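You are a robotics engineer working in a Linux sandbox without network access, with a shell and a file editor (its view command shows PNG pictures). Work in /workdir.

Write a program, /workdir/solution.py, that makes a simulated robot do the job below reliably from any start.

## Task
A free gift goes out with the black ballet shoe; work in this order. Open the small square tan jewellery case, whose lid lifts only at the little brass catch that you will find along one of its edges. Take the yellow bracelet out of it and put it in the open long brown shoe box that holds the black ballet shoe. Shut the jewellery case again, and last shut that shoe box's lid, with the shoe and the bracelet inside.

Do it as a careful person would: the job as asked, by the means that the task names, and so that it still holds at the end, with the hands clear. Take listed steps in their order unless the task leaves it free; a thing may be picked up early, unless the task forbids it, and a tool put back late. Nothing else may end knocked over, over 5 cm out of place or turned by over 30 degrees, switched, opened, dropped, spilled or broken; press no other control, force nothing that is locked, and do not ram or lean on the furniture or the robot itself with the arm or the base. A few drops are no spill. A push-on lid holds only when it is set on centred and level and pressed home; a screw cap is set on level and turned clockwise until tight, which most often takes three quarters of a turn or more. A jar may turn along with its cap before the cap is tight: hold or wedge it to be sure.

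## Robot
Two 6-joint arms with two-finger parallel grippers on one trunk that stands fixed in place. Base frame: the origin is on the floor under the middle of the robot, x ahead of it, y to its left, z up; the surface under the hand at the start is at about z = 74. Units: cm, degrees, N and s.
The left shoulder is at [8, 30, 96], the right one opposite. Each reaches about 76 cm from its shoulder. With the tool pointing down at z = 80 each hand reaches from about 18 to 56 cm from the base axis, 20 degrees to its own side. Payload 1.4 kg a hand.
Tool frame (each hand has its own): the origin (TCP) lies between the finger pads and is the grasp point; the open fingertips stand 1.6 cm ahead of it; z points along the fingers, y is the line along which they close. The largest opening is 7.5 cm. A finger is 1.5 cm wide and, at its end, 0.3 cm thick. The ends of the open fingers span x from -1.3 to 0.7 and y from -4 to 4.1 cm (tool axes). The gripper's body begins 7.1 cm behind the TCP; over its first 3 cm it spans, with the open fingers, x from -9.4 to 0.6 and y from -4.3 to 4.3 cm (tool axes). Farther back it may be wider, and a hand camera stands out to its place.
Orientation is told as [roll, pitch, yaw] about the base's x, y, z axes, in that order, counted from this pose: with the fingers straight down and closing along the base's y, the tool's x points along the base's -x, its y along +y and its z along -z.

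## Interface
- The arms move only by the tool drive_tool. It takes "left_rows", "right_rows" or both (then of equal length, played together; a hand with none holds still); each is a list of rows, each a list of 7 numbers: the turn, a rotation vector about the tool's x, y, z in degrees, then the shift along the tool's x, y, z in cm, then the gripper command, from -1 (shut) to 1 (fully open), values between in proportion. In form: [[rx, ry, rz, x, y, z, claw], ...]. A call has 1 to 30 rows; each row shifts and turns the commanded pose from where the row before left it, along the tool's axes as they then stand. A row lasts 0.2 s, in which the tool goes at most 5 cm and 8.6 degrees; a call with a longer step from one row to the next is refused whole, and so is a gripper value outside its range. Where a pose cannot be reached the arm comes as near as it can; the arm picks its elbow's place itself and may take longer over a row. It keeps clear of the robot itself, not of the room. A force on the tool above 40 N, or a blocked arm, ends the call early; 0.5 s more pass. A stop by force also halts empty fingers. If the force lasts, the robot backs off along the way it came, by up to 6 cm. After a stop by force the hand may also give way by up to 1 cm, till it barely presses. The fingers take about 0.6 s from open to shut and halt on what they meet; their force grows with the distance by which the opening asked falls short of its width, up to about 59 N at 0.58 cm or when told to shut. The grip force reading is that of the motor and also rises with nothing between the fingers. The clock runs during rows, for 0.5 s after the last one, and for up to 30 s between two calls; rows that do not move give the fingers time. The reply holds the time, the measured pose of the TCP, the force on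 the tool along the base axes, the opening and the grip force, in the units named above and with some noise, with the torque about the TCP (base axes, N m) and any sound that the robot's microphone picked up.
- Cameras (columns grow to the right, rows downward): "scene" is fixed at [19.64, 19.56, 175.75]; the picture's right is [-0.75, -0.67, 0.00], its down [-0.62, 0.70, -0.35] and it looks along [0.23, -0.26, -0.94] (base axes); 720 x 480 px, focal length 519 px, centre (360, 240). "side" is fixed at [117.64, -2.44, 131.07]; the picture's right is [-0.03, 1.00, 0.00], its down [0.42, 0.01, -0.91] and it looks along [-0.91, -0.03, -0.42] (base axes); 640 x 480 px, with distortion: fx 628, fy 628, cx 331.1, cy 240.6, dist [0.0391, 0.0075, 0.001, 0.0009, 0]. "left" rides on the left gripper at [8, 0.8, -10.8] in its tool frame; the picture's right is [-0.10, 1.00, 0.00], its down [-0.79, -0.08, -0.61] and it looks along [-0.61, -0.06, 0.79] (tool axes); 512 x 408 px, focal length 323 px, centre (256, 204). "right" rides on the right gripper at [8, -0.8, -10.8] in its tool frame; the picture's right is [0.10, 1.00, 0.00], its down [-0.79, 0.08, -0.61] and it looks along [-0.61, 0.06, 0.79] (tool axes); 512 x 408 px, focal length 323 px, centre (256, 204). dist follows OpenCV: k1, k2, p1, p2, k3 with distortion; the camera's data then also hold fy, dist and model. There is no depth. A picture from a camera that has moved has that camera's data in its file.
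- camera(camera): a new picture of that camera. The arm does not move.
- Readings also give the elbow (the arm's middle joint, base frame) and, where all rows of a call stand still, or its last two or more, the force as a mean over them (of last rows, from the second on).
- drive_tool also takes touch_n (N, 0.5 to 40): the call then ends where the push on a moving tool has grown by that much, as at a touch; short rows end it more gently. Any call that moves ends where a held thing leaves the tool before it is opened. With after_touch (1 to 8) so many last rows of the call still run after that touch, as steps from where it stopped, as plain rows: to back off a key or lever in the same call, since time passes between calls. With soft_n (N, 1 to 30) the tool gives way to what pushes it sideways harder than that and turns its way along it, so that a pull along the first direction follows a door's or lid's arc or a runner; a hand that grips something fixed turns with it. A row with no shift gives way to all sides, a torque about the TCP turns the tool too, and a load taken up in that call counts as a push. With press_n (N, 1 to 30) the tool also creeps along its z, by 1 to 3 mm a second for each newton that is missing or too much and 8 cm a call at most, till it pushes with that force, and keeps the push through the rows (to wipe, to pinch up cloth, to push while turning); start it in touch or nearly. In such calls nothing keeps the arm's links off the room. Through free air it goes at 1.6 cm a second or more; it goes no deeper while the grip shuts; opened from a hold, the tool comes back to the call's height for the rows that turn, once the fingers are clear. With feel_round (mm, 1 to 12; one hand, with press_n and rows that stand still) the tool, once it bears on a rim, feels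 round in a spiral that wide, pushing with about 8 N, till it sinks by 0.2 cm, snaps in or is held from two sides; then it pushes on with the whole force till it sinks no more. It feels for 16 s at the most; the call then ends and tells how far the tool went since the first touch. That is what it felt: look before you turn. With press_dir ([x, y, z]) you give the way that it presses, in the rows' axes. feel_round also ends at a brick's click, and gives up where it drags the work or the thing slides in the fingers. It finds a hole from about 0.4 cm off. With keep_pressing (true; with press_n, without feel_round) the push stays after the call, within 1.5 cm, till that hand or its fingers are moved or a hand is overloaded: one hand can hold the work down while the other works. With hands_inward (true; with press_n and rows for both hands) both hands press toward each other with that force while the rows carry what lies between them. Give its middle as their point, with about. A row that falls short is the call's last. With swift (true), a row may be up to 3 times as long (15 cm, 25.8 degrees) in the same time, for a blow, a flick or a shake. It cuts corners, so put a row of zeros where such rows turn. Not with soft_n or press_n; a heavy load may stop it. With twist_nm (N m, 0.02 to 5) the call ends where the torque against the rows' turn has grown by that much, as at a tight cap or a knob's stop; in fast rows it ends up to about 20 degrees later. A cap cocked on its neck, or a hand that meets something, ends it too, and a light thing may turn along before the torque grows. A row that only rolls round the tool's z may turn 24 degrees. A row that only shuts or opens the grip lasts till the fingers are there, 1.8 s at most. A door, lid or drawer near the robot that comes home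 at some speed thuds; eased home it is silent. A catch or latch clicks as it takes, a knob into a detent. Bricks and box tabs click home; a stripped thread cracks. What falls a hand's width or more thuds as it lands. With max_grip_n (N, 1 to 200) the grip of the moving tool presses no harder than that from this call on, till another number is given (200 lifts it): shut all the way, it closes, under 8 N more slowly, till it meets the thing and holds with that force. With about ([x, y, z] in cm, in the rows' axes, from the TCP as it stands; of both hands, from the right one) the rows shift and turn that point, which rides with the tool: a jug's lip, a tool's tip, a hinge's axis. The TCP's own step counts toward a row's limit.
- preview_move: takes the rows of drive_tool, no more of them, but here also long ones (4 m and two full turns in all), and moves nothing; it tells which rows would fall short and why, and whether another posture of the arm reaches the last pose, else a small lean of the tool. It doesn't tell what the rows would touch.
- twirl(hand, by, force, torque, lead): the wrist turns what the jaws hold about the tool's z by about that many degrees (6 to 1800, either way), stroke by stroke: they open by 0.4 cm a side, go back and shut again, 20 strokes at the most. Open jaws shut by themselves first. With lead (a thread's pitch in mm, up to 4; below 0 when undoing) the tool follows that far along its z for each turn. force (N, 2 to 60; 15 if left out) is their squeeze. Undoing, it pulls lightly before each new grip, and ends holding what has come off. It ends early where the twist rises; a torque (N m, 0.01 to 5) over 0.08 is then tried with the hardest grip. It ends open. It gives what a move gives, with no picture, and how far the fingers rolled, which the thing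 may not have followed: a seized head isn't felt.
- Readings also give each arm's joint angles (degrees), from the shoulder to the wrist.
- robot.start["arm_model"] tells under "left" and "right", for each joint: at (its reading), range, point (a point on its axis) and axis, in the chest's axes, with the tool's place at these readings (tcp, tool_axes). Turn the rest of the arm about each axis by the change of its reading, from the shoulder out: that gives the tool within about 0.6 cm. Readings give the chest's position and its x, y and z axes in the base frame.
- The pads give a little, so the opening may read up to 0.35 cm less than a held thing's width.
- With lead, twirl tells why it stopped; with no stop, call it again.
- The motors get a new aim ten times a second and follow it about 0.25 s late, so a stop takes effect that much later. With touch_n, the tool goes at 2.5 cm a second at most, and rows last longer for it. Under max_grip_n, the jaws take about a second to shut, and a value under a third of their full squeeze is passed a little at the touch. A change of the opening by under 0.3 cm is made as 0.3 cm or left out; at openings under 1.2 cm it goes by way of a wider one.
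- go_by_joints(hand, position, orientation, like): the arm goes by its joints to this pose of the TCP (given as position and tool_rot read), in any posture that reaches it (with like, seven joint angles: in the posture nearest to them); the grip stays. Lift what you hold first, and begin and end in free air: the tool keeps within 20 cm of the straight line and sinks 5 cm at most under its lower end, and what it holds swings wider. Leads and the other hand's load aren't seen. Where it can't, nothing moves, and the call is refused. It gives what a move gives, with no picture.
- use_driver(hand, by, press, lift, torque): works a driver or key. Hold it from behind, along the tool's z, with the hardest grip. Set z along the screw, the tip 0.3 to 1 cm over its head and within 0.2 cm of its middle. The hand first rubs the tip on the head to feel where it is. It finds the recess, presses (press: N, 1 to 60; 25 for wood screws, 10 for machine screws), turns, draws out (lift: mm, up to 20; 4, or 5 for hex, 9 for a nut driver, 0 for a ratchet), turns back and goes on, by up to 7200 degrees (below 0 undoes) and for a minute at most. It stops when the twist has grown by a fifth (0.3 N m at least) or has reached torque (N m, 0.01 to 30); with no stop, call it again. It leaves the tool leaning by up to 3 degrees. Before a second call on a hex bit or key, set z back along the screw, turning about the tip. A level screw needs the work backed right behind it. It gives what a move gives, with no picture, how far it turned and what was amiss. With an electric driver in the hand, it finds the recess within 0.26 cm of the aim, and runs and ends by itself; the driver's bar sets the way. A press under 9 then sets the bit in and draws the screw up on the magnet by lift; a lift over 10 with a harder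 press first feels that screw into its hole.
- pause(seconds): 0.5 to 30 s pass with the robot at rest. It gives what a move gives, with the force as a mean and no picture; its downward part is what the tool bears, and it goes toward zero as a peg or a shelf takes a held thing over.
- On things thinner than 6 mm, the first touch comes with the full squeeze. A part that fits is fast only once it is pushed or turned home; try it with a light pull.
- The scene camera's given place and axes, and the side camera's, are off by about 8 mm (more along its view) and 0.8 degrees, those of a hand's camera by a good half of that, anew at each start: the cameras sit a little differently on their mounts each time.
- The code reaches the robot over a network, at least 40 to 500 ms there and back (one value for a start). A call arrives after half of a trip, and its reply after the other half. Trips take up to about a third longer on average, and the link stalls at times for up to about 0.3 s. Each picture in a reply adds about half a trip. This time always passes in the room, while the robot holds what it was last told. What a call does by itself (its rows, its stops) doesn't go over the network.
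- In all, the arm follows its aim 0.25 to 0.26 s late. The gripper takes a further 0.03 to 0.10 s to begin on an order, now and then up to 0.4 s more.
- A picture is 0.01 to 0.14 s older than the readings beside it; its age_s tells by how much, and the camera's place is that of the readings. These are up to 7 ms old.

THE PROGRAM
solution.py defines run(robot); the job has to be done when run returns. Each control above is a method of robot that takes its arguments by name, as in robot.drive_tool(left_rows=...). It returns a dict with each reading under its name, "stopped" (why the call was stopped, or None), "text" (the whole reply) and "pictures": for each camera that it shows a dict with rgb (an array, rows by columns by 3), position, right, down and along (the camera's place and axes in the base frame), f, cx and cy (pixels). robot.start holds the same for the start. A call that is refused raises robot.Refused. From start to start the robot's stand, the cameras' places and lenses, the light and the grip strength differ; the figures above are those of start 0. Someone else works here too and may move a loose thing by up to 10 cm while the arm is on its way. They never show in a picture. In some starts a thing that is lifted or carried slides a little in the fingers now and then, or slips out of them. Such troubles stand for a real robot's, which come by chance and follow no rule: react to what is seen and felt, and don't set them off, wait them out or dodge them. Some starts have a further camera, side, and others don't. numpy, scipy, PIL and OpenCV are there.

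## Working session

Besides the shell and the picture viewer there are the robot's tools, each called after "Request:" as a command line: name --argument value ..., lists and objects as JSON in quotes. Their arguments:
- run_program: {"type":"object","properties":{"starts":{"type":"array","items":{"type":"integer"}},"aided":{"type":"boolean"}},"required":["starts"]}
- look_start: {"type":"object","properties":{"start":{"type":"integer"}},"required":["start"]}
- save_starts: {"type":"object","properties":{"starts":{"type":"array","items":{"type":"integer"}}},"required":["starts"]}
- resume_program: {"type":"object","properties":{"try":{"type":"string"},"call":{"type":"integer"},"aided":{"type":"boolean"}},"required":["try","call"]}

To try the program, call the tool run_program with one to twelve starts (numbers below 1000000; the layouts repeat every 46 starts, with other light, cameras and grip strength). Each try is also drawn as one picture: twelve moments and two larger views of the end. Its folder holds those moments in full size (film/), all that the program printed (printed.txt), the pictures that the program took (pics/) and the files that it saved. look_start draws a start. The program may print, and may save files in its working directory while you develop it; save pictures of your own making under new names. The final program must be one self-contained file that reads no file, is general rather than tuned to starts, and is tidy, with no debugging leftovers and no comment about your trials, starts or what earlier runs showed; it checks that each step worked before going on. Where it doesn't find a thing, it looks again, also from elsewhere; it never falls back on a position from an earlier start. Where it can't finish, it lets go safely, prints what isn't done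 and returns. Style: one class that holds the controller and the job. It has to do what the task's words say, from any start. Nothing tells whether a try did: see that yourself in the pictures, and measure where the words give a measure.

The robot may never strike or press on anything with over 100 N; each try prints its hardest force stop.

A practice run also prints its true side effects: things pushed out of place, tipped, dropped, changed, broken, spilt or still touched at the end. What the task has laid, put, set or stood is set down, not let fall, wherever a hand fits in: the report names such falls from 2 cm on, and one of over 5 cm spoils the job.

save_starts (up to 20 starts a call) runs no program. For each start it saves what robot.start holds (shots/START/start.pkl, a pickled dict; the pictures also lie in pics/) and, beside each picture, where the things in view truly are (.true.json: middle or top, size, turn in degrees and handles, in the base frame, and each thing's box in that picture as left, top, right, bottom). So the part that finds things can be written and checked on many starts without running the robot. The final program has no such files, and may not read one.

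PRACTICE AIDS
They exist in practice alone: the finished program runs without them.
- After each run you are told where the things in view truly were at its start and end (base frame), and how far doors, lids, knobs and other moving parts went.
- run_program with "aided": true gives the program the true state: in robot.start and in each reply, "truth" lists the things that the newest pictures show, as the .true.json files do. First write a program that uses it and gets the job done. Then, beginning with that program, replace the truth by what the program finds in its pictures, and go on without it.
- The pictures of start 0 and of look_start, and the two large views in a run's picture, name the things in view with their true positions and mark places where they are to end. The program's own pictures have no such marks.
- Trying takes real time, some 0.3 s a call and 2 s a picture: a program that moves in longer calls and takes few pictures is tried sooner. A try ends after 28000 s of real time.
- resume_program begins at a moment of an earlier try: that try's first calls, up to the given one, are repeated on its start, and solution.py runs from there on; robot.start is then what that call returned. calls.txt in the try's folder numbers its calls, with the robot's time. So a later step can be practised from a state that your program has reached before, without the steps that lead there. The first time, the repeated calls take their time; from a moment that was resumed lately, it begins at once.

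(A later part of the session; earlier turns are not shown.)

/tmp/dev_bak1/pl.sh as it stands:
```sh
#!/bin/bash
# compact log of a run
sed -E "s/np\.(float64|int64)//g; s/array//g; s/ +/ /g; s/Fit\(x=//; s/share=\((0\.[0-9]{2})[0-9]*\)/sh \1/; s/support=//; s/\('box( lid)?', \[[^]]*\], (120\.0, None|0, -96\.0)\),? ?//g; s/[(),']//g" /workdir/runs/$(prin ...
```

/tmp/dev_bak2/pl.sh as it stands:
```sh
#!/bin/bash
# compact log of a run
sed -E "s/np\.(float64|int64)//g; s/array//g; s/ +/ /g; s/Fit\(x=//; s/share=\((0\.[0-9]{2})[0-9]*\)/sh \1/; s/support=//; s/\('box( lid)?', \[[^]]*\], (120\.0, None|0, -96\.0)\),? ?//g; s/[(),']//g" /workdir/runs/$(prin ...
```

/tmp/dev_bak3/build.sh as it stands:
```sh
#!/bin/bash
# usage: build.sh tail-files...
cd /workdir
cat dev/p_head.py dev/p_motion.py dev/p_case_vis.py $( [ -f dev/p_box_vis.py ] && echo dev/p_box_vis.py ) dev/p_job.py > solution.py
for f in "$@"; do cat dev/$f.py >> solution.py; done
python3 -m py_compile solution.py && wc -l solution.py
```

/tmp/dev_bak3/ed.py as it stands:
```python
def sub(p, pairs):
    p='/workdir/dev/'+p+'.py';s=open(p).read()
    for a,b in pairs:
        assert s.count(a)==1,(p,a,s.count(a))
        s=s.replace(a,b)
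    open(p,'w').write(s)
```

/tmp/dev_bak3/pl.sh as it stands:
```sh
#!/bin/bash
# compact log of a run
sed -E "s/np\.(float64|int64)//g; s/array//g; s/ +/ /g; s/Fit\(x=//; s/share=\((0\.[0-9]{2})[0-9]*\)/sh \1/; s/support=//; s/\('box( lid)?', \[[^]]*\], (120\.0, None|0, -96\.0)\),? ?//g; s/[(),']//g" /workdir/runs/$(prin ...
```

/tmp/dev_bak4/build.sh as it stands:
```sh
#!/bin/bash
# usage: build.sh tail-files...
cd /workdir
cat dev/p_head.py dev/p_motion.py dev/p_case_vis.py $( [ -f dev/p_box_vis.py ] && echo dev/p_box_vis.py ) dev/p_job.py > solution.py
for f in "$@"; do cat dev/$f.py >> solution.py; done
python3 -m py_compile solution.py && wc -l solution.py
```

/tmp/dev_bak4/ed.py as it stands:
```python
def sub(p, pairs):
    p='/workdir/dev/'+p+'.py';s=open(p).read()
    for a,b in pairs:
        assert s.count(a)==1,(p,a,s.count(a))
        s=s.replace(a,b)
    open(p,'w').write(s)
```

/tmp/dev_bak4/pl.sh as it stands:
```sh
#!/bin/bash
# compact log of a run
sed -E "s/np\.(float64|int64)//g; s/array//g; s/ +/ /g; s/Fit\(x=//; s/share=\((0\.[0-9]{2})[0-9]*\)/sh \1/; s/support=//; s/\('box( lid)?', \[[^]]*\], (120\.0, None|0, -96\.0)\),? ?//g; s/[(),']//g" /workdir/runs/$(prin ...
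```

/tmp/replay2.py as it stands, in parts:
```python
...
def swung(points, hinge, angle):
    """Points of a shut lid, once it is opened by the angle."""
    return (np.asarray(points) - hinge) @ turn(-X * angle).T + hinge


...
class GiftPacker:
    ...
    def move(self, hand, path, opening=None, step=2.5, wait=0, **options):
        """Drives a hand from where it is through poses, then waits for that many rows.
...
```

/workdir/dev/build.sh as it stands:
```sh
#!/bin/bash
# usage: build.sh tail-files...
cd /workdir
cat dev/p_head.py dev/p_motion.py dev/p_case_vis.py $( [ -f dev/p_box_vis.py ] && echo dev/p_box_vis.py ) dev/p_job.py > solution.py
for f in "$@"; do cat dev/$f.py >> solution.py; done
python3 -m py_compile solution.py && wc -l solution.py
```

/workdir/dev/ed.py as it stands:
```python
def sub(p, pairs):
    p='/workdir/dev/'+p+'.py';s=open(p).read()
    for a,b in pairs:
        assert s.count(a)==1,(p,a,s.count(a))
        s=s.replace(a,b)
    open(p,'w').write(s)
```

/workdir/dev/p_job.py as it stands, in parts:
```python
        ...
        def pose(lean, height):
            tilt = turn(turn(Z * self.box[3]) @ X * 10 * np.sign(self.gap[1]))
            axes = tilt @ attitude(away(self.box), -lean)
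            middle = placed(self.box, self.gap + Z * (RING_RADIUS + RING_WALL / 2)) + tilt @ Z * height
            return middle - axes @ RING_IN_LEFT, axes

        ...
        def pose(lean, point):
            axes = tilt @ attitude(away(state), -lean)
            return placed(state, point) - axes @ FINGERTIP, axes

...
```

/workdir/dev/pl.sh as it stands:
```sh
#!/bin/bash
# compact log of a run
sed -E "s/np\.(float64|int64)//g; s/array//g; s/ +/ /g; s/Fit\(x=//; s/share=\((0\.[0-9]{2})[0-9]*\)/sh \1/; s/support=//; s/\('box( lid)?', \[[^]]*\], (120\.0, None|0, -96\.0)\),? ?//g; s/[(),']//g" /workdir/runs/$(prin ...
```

```bash
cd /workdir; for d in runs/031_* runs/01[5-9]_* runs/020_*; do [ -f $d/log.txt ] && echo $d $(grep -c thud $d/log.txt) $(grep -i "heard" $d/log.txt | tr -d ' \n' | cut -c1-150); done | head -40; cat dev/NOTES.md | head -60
```

```text
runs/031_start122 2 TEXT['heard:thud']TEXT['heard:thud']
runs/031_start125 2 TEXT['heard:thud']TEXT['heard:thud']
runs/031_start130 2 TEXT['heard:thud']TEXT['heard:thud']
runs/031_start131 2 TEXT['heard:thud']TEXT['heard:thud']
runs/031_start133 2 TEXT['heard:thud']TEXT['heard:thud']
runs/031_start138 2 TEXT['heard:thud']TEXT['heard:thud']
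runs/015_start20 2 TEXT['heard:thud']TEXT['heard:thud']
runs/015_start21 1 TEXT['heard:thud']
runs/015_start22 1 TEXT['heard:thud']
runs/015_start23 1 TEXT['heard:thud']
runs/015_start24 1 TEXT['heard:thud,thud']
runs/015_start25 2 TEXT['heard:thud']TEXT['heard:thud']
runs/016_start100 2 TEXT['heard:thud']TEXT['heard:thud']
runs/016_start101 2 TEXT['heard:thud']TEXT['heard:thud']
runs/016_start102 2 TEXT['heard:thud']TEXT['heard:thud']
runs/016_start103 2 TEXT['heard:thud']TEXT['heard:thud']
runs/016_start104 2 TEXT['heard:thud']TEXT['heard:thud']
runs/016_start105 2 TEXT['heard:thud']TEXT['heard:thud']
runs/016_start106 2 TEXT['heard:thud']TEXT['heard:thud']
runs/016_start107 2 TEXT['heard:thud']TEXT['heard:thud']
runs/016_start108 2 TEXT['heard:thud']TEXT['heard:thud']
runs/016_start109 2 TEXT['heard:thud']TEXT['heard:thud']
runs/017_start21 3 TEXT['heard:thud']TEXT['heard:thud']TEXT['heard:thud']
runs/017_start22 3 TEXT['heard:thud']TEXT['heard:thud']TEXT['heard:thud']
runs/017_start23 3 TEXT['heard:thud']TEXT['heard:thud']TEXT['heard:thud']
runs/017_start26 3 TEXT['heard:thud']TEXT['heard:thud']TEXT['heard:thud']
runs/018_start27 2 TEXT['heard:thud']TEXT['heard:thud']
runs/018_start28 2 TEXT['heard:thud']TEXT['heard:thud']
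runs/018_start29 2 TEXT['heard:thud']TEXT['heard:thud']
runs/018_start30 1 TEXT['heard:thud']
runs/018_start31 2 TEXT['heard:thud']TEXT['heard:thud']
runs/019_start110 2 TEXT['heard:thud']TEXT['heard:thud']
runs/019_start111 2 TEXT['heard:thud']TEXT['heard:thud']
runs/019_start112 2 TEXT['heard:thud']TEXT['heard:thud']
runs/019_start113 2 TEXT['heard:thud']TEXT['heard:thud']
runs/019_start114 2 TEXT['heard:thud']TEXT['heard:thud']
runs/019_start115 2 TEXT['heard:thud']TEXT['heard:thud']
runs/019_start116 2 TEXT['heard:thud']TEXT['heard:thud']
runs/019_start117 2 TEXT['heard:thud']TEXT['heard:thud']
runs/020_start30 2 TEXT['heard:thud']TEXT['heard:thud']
```

```bash
cd /workdir/dev
python3 - <<'E'
from ed import sub
sub('p_job',[('min(self.case[4] + 22, 98)','min(self.case[4] + 22, 96)'),
('''        arc = [swung(contact, hinge, angle) for angle in np.arange(state[4], 0, -3)]
        self.move(hand, [pose(lean, point) for point in arc + [contact - Z * 0.3]], step=0.7)
''','''        self.move(hand, [pose(lean, swung(contact, hinge, angle)) for angle in np.arange(state[4], 9, -3)], step=0.7)
        self.move(hand, [pose(lean, contact - Z * 0.3)], step=0.1)
''')])
E
./build.sh p_dev
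```

```text
1362 solution.py
```

Request:
run_program --starts '[139,140,141]' --aided true

```text
start 139: the program ran to its end; ended at 203 s after 114 calls; force stops 0; side effects: none; picture: runs/032_start139/film.png
truly, at the start (base frame, cm): jewelry case lid middle [48.0, -20.1, 78.0], turned to -0.0 degrees (shut 0.0, open 100.0); long shoe box top [41.9, 16.2, 74.3], turned -96.0 degrees; long shoe box lid middle [41.0, 6.4, 90.6], turned to 120.0 degrees (shut 0.0, open 150.0); slide sandal middle [44.9, 30.4, 87.5], turned -91.0 degrees; narrow shoe box lid middle [47.3, 30.6, 84.2], turned to -0.0 degrees (shut 0.0, open 150.0); jewelry case middle [48.0, -20.0, 75.4], turned 0.0 degrees; narrow shoe box middle [47.3, 29.9, 79.1], turned -93.0 degrees; long shoe box middle [41.1, 16.3, 79.1], turned -96.0 degrees; ballet shoe middle [41.9, 15.9, 77.4], turned -90.0 degrees; sneaker middle [49.3, 44.9, 92.8], turned -87.0 degrees; small carton lid middle [50.8, 48.2, 86.8], turned to -0.0 degrees (shut 0.0, open 150.0); small carton middle [50.8, 49.0, 80.3], turned -89.0 degrees; UV shoe sanitizer start key middle [64.4, -47.0, 79.6], slid to -0.0 (shut 0.0, open 0.5); UV shoe sanitizer middle [83.2, -41.0, 81.7], turned -90.0 degrees; wash dish middle [80.0, -22.0, 76.3], turned -90.0 degrees
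truly, at the end (base frame, cm): jewelry case lid middle [48.1, -20.1, 78.0], turned to -0.0 degrees (shut 0.0, open 100.0); long shoe box top [41.9, 16.2, 74.3], turned -95.0 degrees; long shoe box lid middle [42.0, 16.9, 84.3], turned to -0.0 degrees (shut 0.0, open 150.0); jewelry case middle [48.1, -20.0, 75.4], turned 0.0 degrees; slide sandal middle [44.9, 30.4, 87.5], turned -91.0 degrees; long shoe box middle [41.1, 16.3, 79.1], turned -95.0 degrees; UV shoe sanitizer start key middle [64.4, -47.0, 79.6], slid to -0.0 (shut 0.0, open 0.5); ballet shoe middle [41.9, 15.9, 77.4], turned -90.0 degrees; narrow shoe box lid middle [47.3, 30.6, 84.2], turned to -0.0 degrees (shut 0.0, open 150.0); narrow shoe box middle [47.3, 29.9, 79.1], turned -93.0 degrees; wash dish middle [80.0, -22.0, 76.3], turned -90.0 degrees; UV shoe sanitizer middle [83.2, -41.0, 81.7], turned -90.0 degrees; sneaker middle [49.3, 44.9, 92.8], turned -87.0 degrees; worn shoe box lid middle [73.0, 5.2, 84.2], turned to -0.0 degrees (shut 0.0, open 150.0); jewelled sandal middle [74.2, 7.5, 86.7], turned -96.0 degrees; UV shoe sanitizer lid middle [86.8, -41.0, 90.4], turned to -0.0 degrees (shut 0.0, open 105.0)
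truly, parts that move: jewelry case lid turns from 0 (shut) to 100 (open) degrees: -0 at the start, -0 to 98.5 on the way, -0 at the end; long shoe box lid turns from 0 (shut) to 150 (open) degrees: 120 at the start, -0 to 120.1 on the way, -0 at the end; narrow shoe box lid turns from 0 (shut) to 150 (open) degrees: -0 at the start, -0 to -0 on the way, -0 at the end; small carton lid turns from 0 (shut) to 150 (open) degrees: -0 at the start, -0 to -0 on the way, -0 at the end; UV shoe sanitizer start key slides from 0 (shut) to 5 (open) mm: -0 at the start, -0 to -0 on the way, -0 at the end; UV shoe sanitizer lid turns from 0 (shut) to 105 (open) degrees: -0 at the start, -0 to -0 on the way, -0 at the end; worn shoe box lid turns from 0 (shut) to 150 (open) degrees: -0 at the start, -0 to -0 on the way, -0 at the end
Done: the bracelet is in the shoe box, and both lids are shut.

start 140: the program ran to its end; ended at 224 s after 131 calls; force stops 0; side effects: none; picture: runs/032_start140/film.png
truly, at the start (base frame, cm): jewelry case lid middle [53.0, -15.1, 78.0], turned to -0.0 degrees (shut 0.0, open 100.0); long shoe box top [46.9, 21.2, 74.3], turned -96.0 degrees; long shoe box lid middle [46.0, 11.4, 90.6], turned to 120.0 degrees (shut 0.0, open 150.0); slide sandal middle [49.9, 35.4, 87.5], turned -91.0 degrees; narrow shoe box lid middle [52.3, 35.6, 84.2], turned to -0.0 degrees (shut 0.0, open 150.0); long shoe box middle [46.1, 21.3, 79.1], turned -96.0 degrees; ballet shoe middle [46.9, 20.9, 77.4], turned -90.0 degrees; narrow shoe box middle [52.3, 34.9, 79.1], turned -93.0 degrees; jewelry case middle [53.0, -15.0, 75.4], turned 0.0 degrees; sneaker middle [54.3, 49.9, 92.8], turned -87.0 degrees; small carton lid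 middle [55.8, 53.2, 86.8], turned to -0.0 degrees (shut 0.0, open 150.0); small carton middle [55.8, 54.0, 80.3], turned -89.0 degrees; UV shoe sanitizer start key middle [69.4, -42.0, 79.6], slid to -0.0 (shut 0.0, open 0.5); ballet shoe middle [62.0, 62.6, 90.9], turned -88.0 degrees; jewelled sandal middle [79.2, 12.5, 86.7], turned -96.0 degrees; worn shoe box lid middle [78.0, 10.2, 84.2], turned to -0.0 degrees (shut 0.0, open 150.0)
truly, at the end (base frame, cm): jewelry case lid middle [53.4, -14.3, 78.0], turned to -0.0 degrees (shut 0.0, open 100.0); long shoe box top [46.9, 21.2, 74.3], turned -95.0 degrees; long shoe box lid middle [47.0, 21.9, 84.3], turned to -0.0 degrees (shut 0.0, open 150.0); jewelry case middle [53.4, -14.2, 75.4], turned 1.0 degrees; slide sandal middle [49.9, 35.4, 87.5], turned -91.0 degrees; long shoe box middle [46.1, 21.3, 79.1], turned -95.0 degrees; ballet shoe middle [46.9, 20.9, 77.4], turned -90.0 degrees; UV shoe sanitizer start key middle [69.4, -42.0, 79.6], slid to -0.0 (shut 0.0, open 0.5); narrow shoe box lid middle [52.3, 35.6, 84.2], turned to -0.0 degrees (shut 0.0, open 150.0); narrow shoe box middle [52.3, 34.9, 79.1], turned -93.0 degrees; sneaker middle [54.3, 49.9, 92.8], turned -87.0 degrees; UV shoe sanitizer middle [88.2, -36.0, 81.7], turned -90.0 degrees; worn shoe box lid middle [78.0, 10.2, 84.2], turned to -0.0 degrees (shut 0.0, open 150.0); jewelled sandal middle [79.2, 12.5, 86.7], turned -96.0 degrees; small carton lid middle [55.8, 53.2, 86.8], turned to -0.0 degrees (shut 0.0, open 150.0); UV shoe sanitizer lid middle [91.8, -36.0, 90.4], turned to -0.0 degrees (shut 0.0, open 105.0)
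truly, parts that move: jewelry case lid turns from 0 (shut) to 100 (open) degrees: -0 at the start, -0 to 95.1 on the way, -0 at the end; long shoe box lid turns from 0 (shut) to 150 (open) degrees: 120 at the start, -0 to 120.1 on the way, -0 at the end; narrow shoe box lid turns from 0 (shut) to 150 (open) degrees: -0 at the start, -0 to -0 on the way, -0 at the end; small carton lid turns from 0 (shut) to 150 (open) degrees: -0 at the start, -0 to -0 on the way, -0 at the end; UV shoe sanitizer start key slides from 0 (shut) to 5 (open) mm: -0 at the start, -0 to -0 on the way, -0 at the end; worn shoe box lid turns from 0 (shut) to 150 (open) degrees: -0 at the start, -0 to -0 on the way, -0 at the end; UV shoe sanitizer lid turns from 0 (shut) to 105 (open) degrees: -0 at the start, -0 to -0 on the way, -0 at the end
Done: the bracelet is in the shoe box, and both lids are shut.

start 141: the program ran to its end; ended at 215 s after 123 calls; force stops 0; side effects: none; picture: runs/032_start141/film.png
truly, at the start (base frame, cm): jewelry case lid middle [53.0, -20.1, 78.0], turned to -0.0 degrees (shut 0.0, open 100.0); long shoe box top [46.9, 16.2, 74.3], turned -96.0 degrees; long shoe box lid middle [46.0, 6.4, 90.6], turned to 120.0 degrees (shut 0.0, open 150.0); slide sandal middle [49.9, 30.4, 87.5], turned -91.0 degrees; narrow shoe box lid middle [52.3, 30.6, 84.2], turned to -0.0 degrees (shut 0.0, open 150.0); narrow shoe box middle [52.3, 29.9, 79.1], turned -93.0 degrees; long shoe box middle [46.1, 16.3, 79.1], turned -96.0 degrees; ballet shoe middle [46.9, 15.9, 77.4], turned -90.0 degrees; jewelry case middle [53.0, -20.0, 75.4], turned 0.0 degrees; sneaker middle [54.3, 44.9, 92.8], turned -87.0 degrees; small carton lid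 middle [55.8, 48.2, 86.8], turned to -0.0 degrees (shut 0.0, open 150.0); small carton middle [55.8, 49.0, 80.3], turned -89.0 degrees; UV shoe sanitizer start key middle [69.4, -47.0, 79.6], slid to -0.0 (shut 0.0, open 0.5); jewelled sandal middle [79.2, 7.5, 86.7], turned -96.0 degrees
truly, at the end (base frame, cm): jewelry case lid middle [53.1, -20.3, 78.0], turned to -0.0 degrees (shut 0.0, open 100.0); long shoe box top [46.9, 16.2, 74.3], turned -95.0 degrees; long shoe box lid middle [47.0, 16.9, 84.3], turned to -0.0 degrees (shut 0.0, open 150.0); jewelry case middle [53.1, -20.2, 75.4], turned 0.0 degrees; slide sandal middle [49.9, 30.4, 87.5], turned -91.0 degrees; long shoe box middle [46.1, 16.3, 79.1], turned -95.0 degrees; ballet shoe middle [46.9, 15.9, 77.4], turned -90.0 degrees; narrow shoe box lid middle [52.3, 30.6, 84.2], turned to -0.0 degrees (shut 0.0, open 150.0); wash dish middle [85.0, -22.0, 76.3], turned -90.0 degrees; narrow shoe box middle [52.3, 29.9, 79.1], turned -93.0 degrees; UV shoe sanitizer middle [88.2, -41.0, 81.7], turned -90.0 degrees; sneaker middle [54.3, 44.9, 92.8], turned -87.0 degrees; UV shoe sanitizer lid middle [91.8, -41.0, 90.4], turned to -0.0 degrees (shut 0.0, open 105.0); worn shoe box lid middle [78.0, 5.2, 84.2], turned to -0.0 degrees (shut 0.0, open 150.0); small carton lid middle [55.8, 48.2, 86.8], turned to -0.0 degrees (shut 0.0, open 150.0); jewelled sandal middle [79.2, 7.5, 86.7], turned -96.0 degrees
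truly, parts that move: jewelry case lid turns from 0 (shut) to 100 (open) degrees: -0 at the start, -0 to 98.5 on the way, -0 at the end; long shoe box lid turns from 0 (shut) to 150 (open) degrees: 120 at the start, -0 to 120.1 on the way, -0 at the end; narrow shoe box lid turns from 0 (shut) to 150 (open) degrees: -0 at the start, -0 to -0 on the way, -0 at the end; small carton lid turns from 0 (shut) to 150 (open) degrees: -0 at the start, -0 to -0 on the way, -0 at the end; UV shoe sanitizer start key slides from 0 (shut) to 5 (open) mm: -0 at the start, -0 to -0 on the way, -0 at the end; UV shoe sanitizer lid turns from 0 (shut) to 105 (open) degrees: -0 at the start, -0 to -0 on the way, -0 at the end; worn shoe box lid turns from 0 (shut) to 150 (open) degrees: -0 at the start, -0 to -0 on the way, -0 at the end
Done: the bracelet is in the shoe box, and both lids are shut.
```

```bash
cd /workdir; for s in 139 140 141; do echo "-- $s"; dev/pl.sh 32 $s | awk '/== push_shut/{p=1} /== check|== shut_box/{p=0} p' | grep -v "fit_\|VIEW\|choose\|track" | cut -c1-130; dev/pl.sh 32 $s | awk '/== pick_bracelet/{exit} /== (lift_by|push_case)/{print} /VIEW.*right/{v=$0} /track_case/{print v}' | sed -E 's/box( lid)? \[[^]]*\] [-0-9.]+ [-0-9.None]+//g' | cut -c1-140| tail -n +4; done
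```

```text
-- 139
== push_shut
 #89 t141.8 r [ 48.8 -24.6 91.9] err [0.1 0.1 0. ] 0.2 F [-2. -0. 0.] w 0.0 38.6 
 #90 t146.2 r [ 48.2 -14.6 91.9] err [-0.1 -0.2 0. ] 0.3 F [ 0. -0. 0.] w 0.0 38.7 
 #92 t148.9 r [48.4 -8.6 85.7] err [0.1 0.2 0.1] 0.4 F [1. 2. 3.] w 0.0 38.4 
 #94 t157.4 r [ 47.7 -23.1 81.3] err [ 0.1 -0. 0.1] 0.3 F [-0. -0. 3.] w 0.0 38.4 
 TEXT [heard: thud]
 #95 t162.1 r [ 47.6 -23.4 80.2] err [0. 0.1 0.9] 0.8 F [1. 0. 6.] w 0.0 38.3 
 #96 t164.3 PRESS r [ 47.6 -23.3 80.1] err [-0. 0.1 -0.1] 1.3 F [ 1. -2. 14.] w 0.0 38.6 
 #97 t165.9 r [ 47.4 -23.4 88.6] err [-0.2 0.1 -3. ] 2.1 F [ 6. -1. -2.] w 0.0 38.6 
== push_shut
 #104 t176.2 l [ 25. 18.6 102. ] err [ 0.1 -0. 0.1] 0.5 F [ 0. 1. -1.] w 0.0 38.4 
 #105 t178.6 l [ 37.9 6. 100.1] err [-0.3 -0.1 -0.6] 1.4 F [-5. 2. -2.] w 0.0 38.5 
 #107 t181.8 l [37.7 0.5 94.6] err [ 0.2 -0. 0.2] 0.4 F [ 5. -5. 2.] w 0.0 38.8 
 TEXT [heard: thud]
 #109 t191.8 l [39.7 22. 87.7] err [ 0. 0.1 -0.1] 0.3 F [ 1. -1. 2.] w 0.0 38.7 
 #110 t196.9 l [39.7 22. 86. ] err [ 0. -0.1 0.5] 0.2 F [ 1. -1. 5.] w 0.0 38.8 
 #111 t199.2 PRESS l [39.7 22. 86. ] err [ 0. -0. -0.] 0.6 F [1. 0. 8.] w 0.0 38.4 
 #112 t200.8 l [39.6 22. 97. ] err [-0.1 -0. -0.8] 0.4 F [-0. 0. -2.] w 0.0 39.0 
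 #113 t202.9 l [ 24.8 18.7 101.8] err [0.1 0. 0.1] 0.4 F [ 4. -1. 3.] w 7.52 0.1 
 -> shows_shoe False
Done: the bracelet is in the shoe box and both lids are shut.
 VIEW 7 #19 right [case lid [48.2 -17.0 81.7] 58.0 None bracelet [48.2 -20.3 74.9] 0 -90.0 case [48.2 -20.3 75.4] 0 0.0 ]
== push_case_open
 VIEW 8 #26 right [case lid [48.2 -14.7 82.0] 83.4 None bracelet [48.2 -20.3 74.9] 0 -90.0 case [48.2 -20.3 75.4] 0 0.0 ]
== push_case_open
 VIEW 9 #33 right [case lid [48.3 -13.0 81.6] 98.5 None bracelet [48.2 -19.9 74.9] 0 -90.0 case [48.2 -19.9 75.4] 0 0.0 ]
 VIEW 10 #35 right [case lid [48.3 -13.0 81.6] 98.5 None bracelet [48.2 -19.9 74.9] 0 -90.0 case [48.2 -19.9 75.4] 0 0.0 ]
-- 140
== push_shut
 #106 t162.8 r [ 51.1 -19.7 92.3] err [ 0.1 -0. -0.2] 0.3 F [3. 1. 0.] w 0.0 40.4 
 #107 t167.1 r [52.9 -9.7 92. ] err [-0.1 -0.4 0. ] 0.2 F [-6. -3. -1.] w 0.0 41.4 
 #109 t169.9 r [53.2 -3.5 85.6] err [0.1 0.3 0.1] 0.3 F [-8. -3. 1.] w 0.0 40.5 
 #111 t178.1 r [ 53.1 -17.3 81. ] err [0. 0.1 0.3] 0.3 F [-0. 0. 3.] w 0.0 41.0 
 TEXT [heard: thud]
 #112 t182.9 r [ 53.1 -17.6 79.7] err [-0. 0.2 0.7] 0.9 F [ 1. -0. 5.] w 0.0 40.4 
 #113 t185.0 PRESS r [ 53. -17.5 79.6] err [-0. 0.2 -0.1] 1.4 F [-1. -2. 15.] w 0.0 40.6 
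 #114 t186.6 r [ 52.8 -17.8 88.2] err [-0.2 0. -3.1] 2.5 F [ 5. 1. -2.] w 0.0 41.3 
== push_shut
 #121 t196.6 l [ 29.7 22.7 102.5] err [ 0. -0. 0.1] 0.2 F [ 2. 0. -0.] w 0.0 41.2 
 #122 t199.1 l [ 43.1 10.8 100.4] err [ 0.1 0.1 -0.4] 0.6 F [-8. 3. -4.] w 0.0 41.0 
 #124 t202.1 l [42.3 4.9 94.6] err [-0. -0.2 0. ] 0.3 F [ 5. -3. 3.] w 0.0 40.8 
 TEXT [heard: thud]
 #126 t212.1 l [44.6 26.3 87.8] err [0.1 0. 0. ] 0.3 F [-0. -0. 2.] w 0.0 40.6 
 #127 t217.2 l [44.5 26.3 86. ] err [ 0. -0.1 0.4] 0.1 F [1. 0. 4.] w 0.0 41.1 
 #128 t219.4 PRESS l [44.5 26.3 85.9] err [-0. -0. -0.] 0.5 F [4. 1. 7.] w 0.0 41.3 
 #129 t221.0 l [44.5 26.5 96.6] err [-0. 0.1 -1.2] 0.3 F [-2. -1. -3.] w 0.0 40.8 
 #130 t223.4 l [ 29.6 22.8 102.4] err [0.1 0. 0.3] 0.2 F [5. 1. 4.] w 7.5 0.1 
 -> shows_shoe False
Done: the bracelet is in the shoe box and both lids are shut.
 VIEW 7 #22 right [case lid [53.4 -12.8 80.7] 35.9 None bracelet [53.4 -14.5 74.9] 0 -90.0 case [53.4 -14.4 75.4] 0 0.0 ]
== push_case_open
 VIEW 8 #29 right [case lid [53.4 -11.5 81.5] 51.1 None bracelet [53.4 -14.2 74.9] 0 -89.0 case [53.4 -14.2 75.4] 0 1.0 ]
== push_case_open
 VIEW 9 #36 right [case lid [53.4 -9.4 82.0] 74.6 None bracelet [53.4 -14.2 74.9] 0 -89.0 case [53.4 -14.2 75.4] 0 1.0 ]
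== push_case_open
 VIEW 10 #43 right [case lid [53.3 -7.6 81.8] 95.1 None bracelet [53.4 -14.2 74.9] 0 -89.0 case [53.4 -14.2 75.4] 0 1.0 ]
 VIEW 11 #45 right [case lid [53.3 -7.6 81.8] 95.1 None bracelet [53.4 -14.2 74.9] 0 -89.0 case [53.4 -14.2 75.4] 0 1.0 ]
-- 141
== push_shut
 #98 t150.4 r [ 53.5 -28. 91.5] err [ 0.1 -0.1 0.1] 0.4 F [-4. 0. 0.] w 0.0 39.4 
 #99 t155.6 r [ 53.4 -14.8 92.2] err [ 0.2 0.2 -0. ] 0.5 F [ 2. -0. 1.] w 0.0 39.5 
 #101 t158.3 r [52.5 -9.1 85.5] err [-0.4 -0.1 -0.7] 1.1 F [7. 2. 1.] w 0.0 38.7 
 #103 t166.9 r [ 52.8 -22.8 82.5] err [0.3 0.2 0.9] 1.2 F [ 1. -0. 2.] w 0.0 39.2 
 #104 t172.9 r [ 52.4 -23.4 80.2] err [-0.2 -0.1 0.3] 0.6 F [4. 1. 3.] w 0.0 40.1 
 #105 t175.2 PRESS r [ 52.3 -23.2 79.9] err [-0. 0.2 -0.2] 1.7 F [-2. -2. 12.] w 0.0 38.9 
 #106 t176.9 r [ 52.5 -23. 89. ] err [-0.1 0.2 -3.2] 2.3 F [-5. -0. -2.] w 0.0 39.5 
== push_shut
 #113 t187.5 l [ 29.6 17.3 102.8] err [0. 0. 0.2] 0.2 F [ 0. -1. -1.] w 0.0 46.3 
 #114 t190.0 l [ 43.6 5.5 100.3] err [ 0.3 -0.1 -0.4] 0.4 F [-8. 4. -4.] w 0.0 45.7 
 #116 t193.3 l [42.4 0.3 94.6] err [-0.4 0.2 0.1] 0.7 F [ 5. -4. 2.] w 0.0 45.8 
 TEXT [heard: thud]
 #118 t203.4 l [44.6 21.1 87.7] err [ 0.1 -0.1 -0.1] 0.4 F [-1. -1. 3.] w 0.0 46.0 
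 #119 t208.5 l [44.6 21.3 86.1] err [ 0. -0.1 0.6] 0.6 F [ 3. -0. 8.] w 0.0 46.3 
 #120 t210.7 PRESS l [44.6 21.2 86. ] err [-0. -0. -0.] 0.6 F [2. 0. 8.] w 0.0 45.6 
 #121 t212.4 l [44.6 21.4 96.8] err [ 0.1 -0. -1.1] 0.6 F [ 2. 0. -2.] w 0.0 45.5 
 #122 t214.5 l [ 29.6 17.3 102.6] err [-0. 0. 0.3] 0.6 F [-0. 1. -1.] w 7.5 0.1 
 -> shows_shoe False
Done: the bracelet is in the shoe box and both lids are shut.
 VIEW 7 #25 right [case lid [53.1 -17.6 81.5] 50.3 None bracelet [53.1 -20.3 74.9] 0 -90.0 case [53.1 -20.3 75.4] 0 0.0 ]
== push_case_open
 VIEW 8 #32 right [case lid [53.1 -15.6 82.0] 73.2 None bracelet [53.1 -20.3 74.9] 0 -90.0 case [53.1 -20.3 75.4] 0 0.0 ]
== push_case_open
 VIEW 9 #39 right [case lid [53.0 -13.3 81.6] 98.5 None bracelet [53.1 -20.3 74.9] 0 -90.0 case [53.1 -20.2 75.4] 0 0.0 ]
 VIEW 10 #41 right [case lid [53.0 -13.3 81.6] 98.5 None bracelet [53.1 -20.3 74.9] 0 -90.0 case [53.1 -20.2 75.4] 0 0.0 ]
```

```bash
cd /workdir/dev
python3 - <<'E'
from ed import sub
sub('p_job',[('min(self.case[4] + 22, 96)','min(self.case[4] + 22, 94)')])
E
./build.sh; awk 'length>120' ../solution.py; cp ../solution.py /tmp/final_v3.py; diff /tmp/final_v2.py /tmp/final_v3.py; tail -5 ../solution.py
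```

```text
1201 solution.py
946c946,950
<         """Pushes the raised lid upright, at its catch, with the slanted edge of the shut fingers."""
---
>         """Pushes the raised lid on, at its catch, with the slanted edge of the shut fingers.
> 
>         The stroke is short, so that the light case can't go far if it slides instead. The fingers
>         lie as flat as the camera's room over the table allows, so that they push upward.
>         """
948c952
<             axes = self.facing_case(leans, 55)
---
>             axes = self.facing_case(leans, np.clip(lid + 20, 55, 68))
953c957
<             return [touch(leans, lid, [0, -5, 3]), touch(leans, 98), touch(leans, 97, [0, -5, 3])]
---
>             return [touch(leans, lid, [0, -5, 3]), touch(leans, last), touch(leans, last, [0, -5, 3])]
955c959
<         lid = self.case[4]
---
>         lid, last = self.case[4], min(self.case[4] + 22, 94)
960,961c964,965
<         self.move("right", [touch(leans, angle) for angle in np.arange(lid, 99, 3.0)], step=0.7)
<         self.move("right", [touch(leans, 97, [0, -5, 3])])
---
>         self.move("right", [touch(leans, angle) for angle in np.linspace(lid, last, 8)], step=0.7)
>         self.move("right", [touch(leans, last, [0, -5, 3])])
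969c973,974
<         if self.case[4] < CASE_OPEN:
---
>         while self.case[4] < CASE_OPEN:
>             expected = min(self.case[4] + 5, CASE_OPEN)
972c977
<         require(self.case[4] >= CASE_OPEN, "the jewellery case isn't wide open")
---
>             require(self.case[4] >= expected, "the lid didn't give way")
1119,1120c1124,1125
<         arc = [swung(contact, hinge, angle) for angle in np.arange(state[4], 0, -3)]
<         self.move(hand, [pose(lean, point) for point in arc + [contact - Z * 0.3]], step=0.7)
---
>         self.move(hand, [pose(lean, swung(contact, hinge, angle)) for angle in np.arange(state[4], 9, -3)], step=0.7)
>         self.move(hand, [pose(lean, contact - Z * 0.3)], step=0.1)
        print("Done: the bracelet is in the shoe box, and both lids are shut.")


def run(robot):
    GiftPacker(robot).work()
```

Request:
run_program --starts '[142,143,144,145,146,147,148,149,150,151,152,153]'

```text
start 142: the program ran to its end; ended at 207 s after 125 calls; force stops 0; side effects: none; picture: runs/033_start142/film.png
truly, at the start (base frame, cm): jewelry case lid middle [53.0, -25.1, 78.0], turned to -0.0 degrees (shut 0.0, open 100.0); long shoe box top [46.9, 11.2, 74.3], turned -96.0 degrees; long shoe box lid middle [46.0, 1.4, 90.6], turned to 120.0 degrees (shut 0.0, open 150.0); slide sandal middle [49.9, 25.4, 87.5], turned -91.0 degrees; jewelry case middle [53.0, -25.0, 75.4], turned 0.0 degrees; narrow shoe box lid middle [52.3, 25.6, 84.2], turned to -0.0 degrees (shut 0.0, open 150.0); narrow shoe box middle [52.3, 24.9, 79.1], turned -93.0 degrees; sneaker middle [54.3, 39.9, 92.8], turned -87.0 degrees; long shoe box middle [46.1, 11.3, 79.1], turned -96.0 degrees; ballet shoe middle [46.9, 10.9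, 77.4], turned -90.0 degrees; small carton lid middle [55.8, 43.2, 86.8], turned to -0.0 degrees (shut 0.0, open 150.0); small carton middle [55.8, 44.0, 80.3], turned -89.0 degrees; UV shoe sanitizer start key middle [69.4, -52.0, 79.6], slid to -0.0 (shut 0.0, open 0.5)
truly, at the end (base frame, cm): jewelry case lid middle [52.9, -25.0, 78.0], turned to -0.0 degrees (shut 0.0, open 100.0); long shoe box top [46.9, 11.2, 74.3], turned -96.0 degrees; long shoe box lid middle [47.0, 11.9, 84.3], turned to -0.0 degrees (shut 0.0, open 150.0); jewelry case middle [52.9, -24.9, 75.4], turned 1.0 degrees; slide sandal middle [49.9, 25.4, 87.5], turned -91.0 degrees; long shoe box middle [46.1, 11.3, 79.1], turned -96.0 degrees; ballet shoe middle [46.9, 10.9, 77.4], turned -90.0 degrees; UV shoe sanitizer start key middle [69.4, -52.0, 79.6], slid to -0.0 (shut 0.0, open 0.5); narrow shoe box lid middle [52.3, 25.6, 84.2], turned to -0.0 degrees (shut 0.0, open 150.0); narrow shoe box middle [52.3, 24.9, 79.1], turned -93.0 degrees; wash dish middle [85.0, -27.0, 76.3], turned -90.0 degrees; sneaker middle [54.3, 39.9, 92.8], turned -87.0 degrees; UV shoe sanitizer middle [88.2, -46.0, 81.7], turned -90.0 degrees; worn shoe box lid middle [78.0, 0.2, 84.2], turned to -0.0 degrees (shut 0.0, open 150.0); jewelled sandal middle [79.2, 2.5, 86.7], turned -96.0 degrees; small carton lid middle [55.8, 43.2, 86.8], turned to -0.0 degrees (shut 0.0, open 150.0)
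truly, parts that move: jewelry case lid turns from 0 (shut) to 100 (open) degrees: -0 at the start, -0 to 100 on the way, -0 at the end; long shoe box lid turns from 0 (shut) to 150 (open) degrees: 120 at the start, -0 to 120.1 on the way, -0 at the end; narrow shoe box lid turns from 0 (shut) to 150 (open) degrees: -0 at the start, -0 to -0 on the way, -0 at the end; small carton lid turns from 0 (shut) to 150 (open) degrees: -0 at the start, -0 to -0 on the way, -0 at the end; UV shoe sanitizer start key slides from 0 (shut) to 5 (open) mm: -0 at the start, -0 to -0 on the way, -0 at the end; worn shoe box lid turns from 0 (shut) to 150 (open) degrees: -0 at the start, -0 to -0 on the way, -0 at the end; UV shoe sanitizer lid turns from 0 (shut) to 105 (open) degrees: -0 at the start, -0 to -0 on the way, -0 at the end
Done: the bracelet is in the shoe box, and both lids are shut.

start 143: the program ran to its end; ended at 213 s after 122 calls; force stops 0; side effects: none; picture: runs/033_start143/film.png
truly, at the start (base frame, cm): jewelry case lid middle [48.0, -20.1, 78.0], turned to -0.0 degrees (shut 0.0, open 100.0); long shoe box top [41.9, 16.2, 74.3], turned -96.0 degrees; long shoe box lid middle [41.0, 6.4, 90.6], turned to 120.0 degrees (shut 0.0, open 150.0); slide sandal middle [44.9, 30.4, 87.5], turned -91.0 degrees; narrow shoe box lid middle [47.3, 30.6, 84.2], turned to -0.0 degrees (shut 0.0, open 150.0); jewelry case middle [48.0, -20.0, 75.4], turned 0.0 degrees; narrow shoe box middle [47.3, 29.9, 79.1], turned -93.0 degrees; long shoe box middle [41.1, 16.3, 79.1], turned -96.0 degrees; ballet shoe middle [41.9, 15.9, 77.4], turned -90.0 degrees; sneaker middle [49.3, 44.9, 92.8], turned -87.0 degrees; small carton lid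 middle [50.8, 48.2, 86.8], turned to -0.0 degrees (shut 0.0, open 150.0); small carton middle [50.8, 49.0, 80.3], turned -89.0 degrees; UV shoe sanitizer start key middle [64.4, -47.0, 79.6], slid to -0.0 (shut 0.0, open 0.5); UV shoe sanitizer middle [83.2, -41.0, 81.7], turned -90.0 degrees; wash dish middle [80.0, -22.0, 76.3], turned -90.0 degrees
truly, at the end (base frame, cm): jewelry case lid middle [48.1, -19.3, 78.0], turned to -0.0 degrees (shut 0.0, open 100.0); long shoe box lid middle [42.0, 16.9, 84.3], turned to -0.0 degrees (shut 0.0, open 150.0); jewelry case middle [48.1, -19.2, 75.4], turned 0.0 degrees; slide sandal middle [44.9, 30.4, 87.5], turned -91.0 degrees; UV shoe sanitizer start key middle [64.4, -47.0, 79.6], slid to -0.0 (shut 0.0, open 0.5); long shoe box middle [41.1, 16.3, 79.1], turned -95.0 degrees; narrow shoe box lid middle [47.3, 30.6, 84.2], turned to -0.0 degrees (shut 0.0, open 150.0); ballet shoe middle [41.9, 15.9, 77.4], turned -90.0 degrees; narrow shoe box middle [47.3, 29.9, 79.1], turned -93.0 degrees; UV shoe sanitizer middle [83.2, -41.0, 81.7], turned -90.0 degrees; sneaker middle [49.3, 44.9, 92.8], turned -87.0 degrees; UV shoe sanitizer lid middle [86.8, -41.0, 90.4], turned to -0.0 degrees (shut 0.0, open 105.0); worn shoe box lid middle [73.0, 5.2, 84.2], turned to -0.0 degrees (shut 0.0, open 150.0); small carton lid middle [50.8, 48.2, 86.8], turned to -0.0 degrees (shut 0.0, open 150.0); jewelled sandal middle [74.2, 7.5, 86.7], turned -96.0 degrees; worn shoe box middle [73.8, 7.4, 79.1], turned -96.0 degrees
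truly, parts that move: jewelry case lid turns from 0 (shut) to 100 (open) degrees: -0 at the start, -0 to 92.8 on the way, -0 at the end; long shoe box lid turns from 0 (shut) to 150 (open) degrees: 120 at the start, -0 to 120.1 on the way, -0 at the end; narrow shoe box lid turns from 0 (shut) to 150 (open) degrees: -0 at the start, -0 to -0 on the way, -0 at the end; small carton lid turns from 0 (shut) to 150 (open) degrees: -0 at the start, -0 to -0 on the way, -0 at the end; UV shoe sanitizer start key slides from 0 (shut) to 5 (open) mm: -0 at the start, -0 to -0 on the way, -0 at the end; UV shoe sanitizer lid turns from 0 (shut) to 105 (open) degrees: -0 at the start, -0 to -0 on the way, -0 at the end; worn shoe box lid turns from 0 (shut) to 150 (open) degrees: -0 at the start, -0 to -0 on the way, -0 at the end
Done: the bracelet is in the shoe box, and both lids are shut.

start 144: the program ran to its end; ended at 229 s after 122 calls; force stops 0; side effects: none; picture: runs/033_start144/film.png
truly, at the start (base frame, cm): jewelry case lid middle [53.0, -15.1, 78.0], turned to -0.0 degrees (shut 0.0, open 100.0); long shoe box top [46.9, 21.2, 74.3], turned -96.0 degrees; long shoe box lid middle [46.0, 11.4, 90.6], turned to 120.0 degrees (shut 0.0, open 150.0); slide sandal middle [49.9, 35.4, 87.5], turned -91.0 degrees; narrow shoe box lid middle [52.3, 35.6, 84.2], turned to -0.0 degrees (shut 0.0, open 150.0); long shoe box middle [46.1, 21.3, 79.1], turned -96.0 degrees; ballet shoe middle [46.9, 20.9, 77.4], turned -90.0 degrees; narrow shoe box middle [52.3, 34.9, 79.1], turned -93.0 degrees; jewelry case middle [53.0, -15.0, 75.4], turned 0.0 degrees; sneaker middle [54.3, 49.9, 92.8], turned -87.0 degrees; small carton lid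 middle [55.8, 53.2, 86.8], turned to -0.0 degrees (shut 0.0, open 150.0); small carton middle [55.8, 54.0, 80.3], turned -89.0 degrees; UV shoe sanitizer start key middle [69.4, -42.0, 79.6], slid to -0.0 (shut 0.0, open 0.5); jewelled sandal middle [79.2, 12.5, 86.7], turned -96.0 degrees; worn shoe box lid middle [78.0, 10.2, 84.2], turned to -0.0 degrees (shut 0.0, open 150.0); worn shoe box middle [78.8, 12.4, 79.1], turned -96.0 degrees
truly, at the end (base frame, cm): jewelry case lid middle [53.0, -15.3, 78.0], turned to -0.0 degrees (shut 0.0, open 100.0); long shoe box lid middle [47.0, 21.9, 84.3], turned to -0.0 degrees (shut 0.0, open 150.0); jewelry case middle [53.0, -15.2, 75.4], turned 0.0 degrees; slide sandal middle [49.9, 35.4, 87.5], turned -91.0 degrees; long shoe box middle [46.1, 21.3, 79.1], turned -95.0 degrees; narrow shoe box lid middle [52.3, 35.6, 84.2], turned to -0.0 degrees (shut 0.0, open 150.0); ballet shoe middle [46.9, 20.9, 77.4], turned -90.0 degrees; UV shoe sanitizer start key middle [69.4, -42.0, 79.6], slid to -0.0 (shut 0.0, open 0.5); narrow shoe box middle [52.3, 34.9, 79.1], turned -93.0 degrees; sneaker middle [54.3, 49.9, 92.8], turned -87.0 degrees; wash dish middle [85.0, -17.0, 76.3], turned -90.0 degrees; UV shoe sanitizer middle [88.2, -36.0, 81.7], turned -90.0 degrees; worn shoe box lid middle [78.0, 10.2, 84.2], turned to -0.0 degrees (shut 0.0, open 150.0); small carton lid middle [55.8, 53.2, 86.8], turned to -0.0 degrees (shut 0.0, open 150.0); UV shoe sanitizer lid middle [91.8, -36.0, 90.4], turned to -0.0 degrees (shut 0.0, open 105.0); jewelled sandal middle [79.2, 12.5, 86.7], turned -96.0 degrees
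truly, parts that move: jewelry case lid turns from 0 (shut) to 100 (open) degrees: -0 at the start, -0 to 96.6 on the way, -0 at the end; long shoe box lid turns from 0 (shut) to 150 (open) degrees: 120 at the start, -0 to 120.1 on the way, -0 at the end; narrow shoe box lid turns from 0 (shut) to 150 (open) degrees: -0 at the start, -0 to -0 on the way, -0 at the end; small carton lid turns from 0 (shut) to 150 (open) degrees: -0 at the start, -0 to -0 on the way, -0 at the end; UV shoe sanitizer start key slides from 0 (shut) to 5 (open) mm: -0 at the start, -0 to -0 on the way, -0 at the end; worn shoe box lid turns from 0 (shut) to 150 (open) degrees: -0 at the start, -0 to -0 on the way, -0 at the end; UV shoe sanitizer lid turns from 0 (shut) to 105 (open) degrees: -0 at the start, -0 to -0 on the way, -0 at the end
Done: the bracelet is in the shoe box, and both lids are shut.

start 145: the program ran to its end; ended at 244 s after 123 calls; force stops 0; side effects: none; picture: runs/033_start145/film.png
truly, at the start (base frame, cm): jewelry case lid middle [53.0, -20.1, 78.0], turned to -0.0 degrees (shut 0.0, open 100.0); long shoe box top [46.9, 16.2, 74.3], turned -96.0 degrees; long shoe box lid middle [46.0, 6.4, 90.6], turned to 120.0 degrees (shut 0.0, open 150.0); slide sandal middle [49.9, 30.4, 87.5], turned -91.0 degrees; narrow shoe box lid middle [52.3, 30.6, 84.2], turned to -0.0 degrees (shut 0.0, open 150.0); narrow shoe box middle [52.3, 29.9, 79.1], turned -93.0 degrees; long shoe box middle [46.1, 16.3, 79.1], turned -96.0 degrees; ballet shoe middle [46.9, 15.9, 77.4], turned -90.0 degrees; sneaker middle [54.3, 44.9, 92.8], turned -87.0 degrees; jewelry case middle [53.0, -20.0, 75.4], turned 0.0 degrees; small carton lid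 middle [55.8, 48.2, 86.8], turned to -0.0 degrees (shut 0.0, open 150.0); small carton middle [55.8, 49.0, 80.3], turned -89.0 degrees; ballet shoe middle [62.0, 57.6, 90.9], turned -88.0 degrees; UV shoe sanitizer start key middle [69.4, -47.0, 79.6], slid to -0.0 (shut 0.0, open 0.5); jewelled sandal middle [79.2, 7.5, 86.7], turned -96.0 degrees
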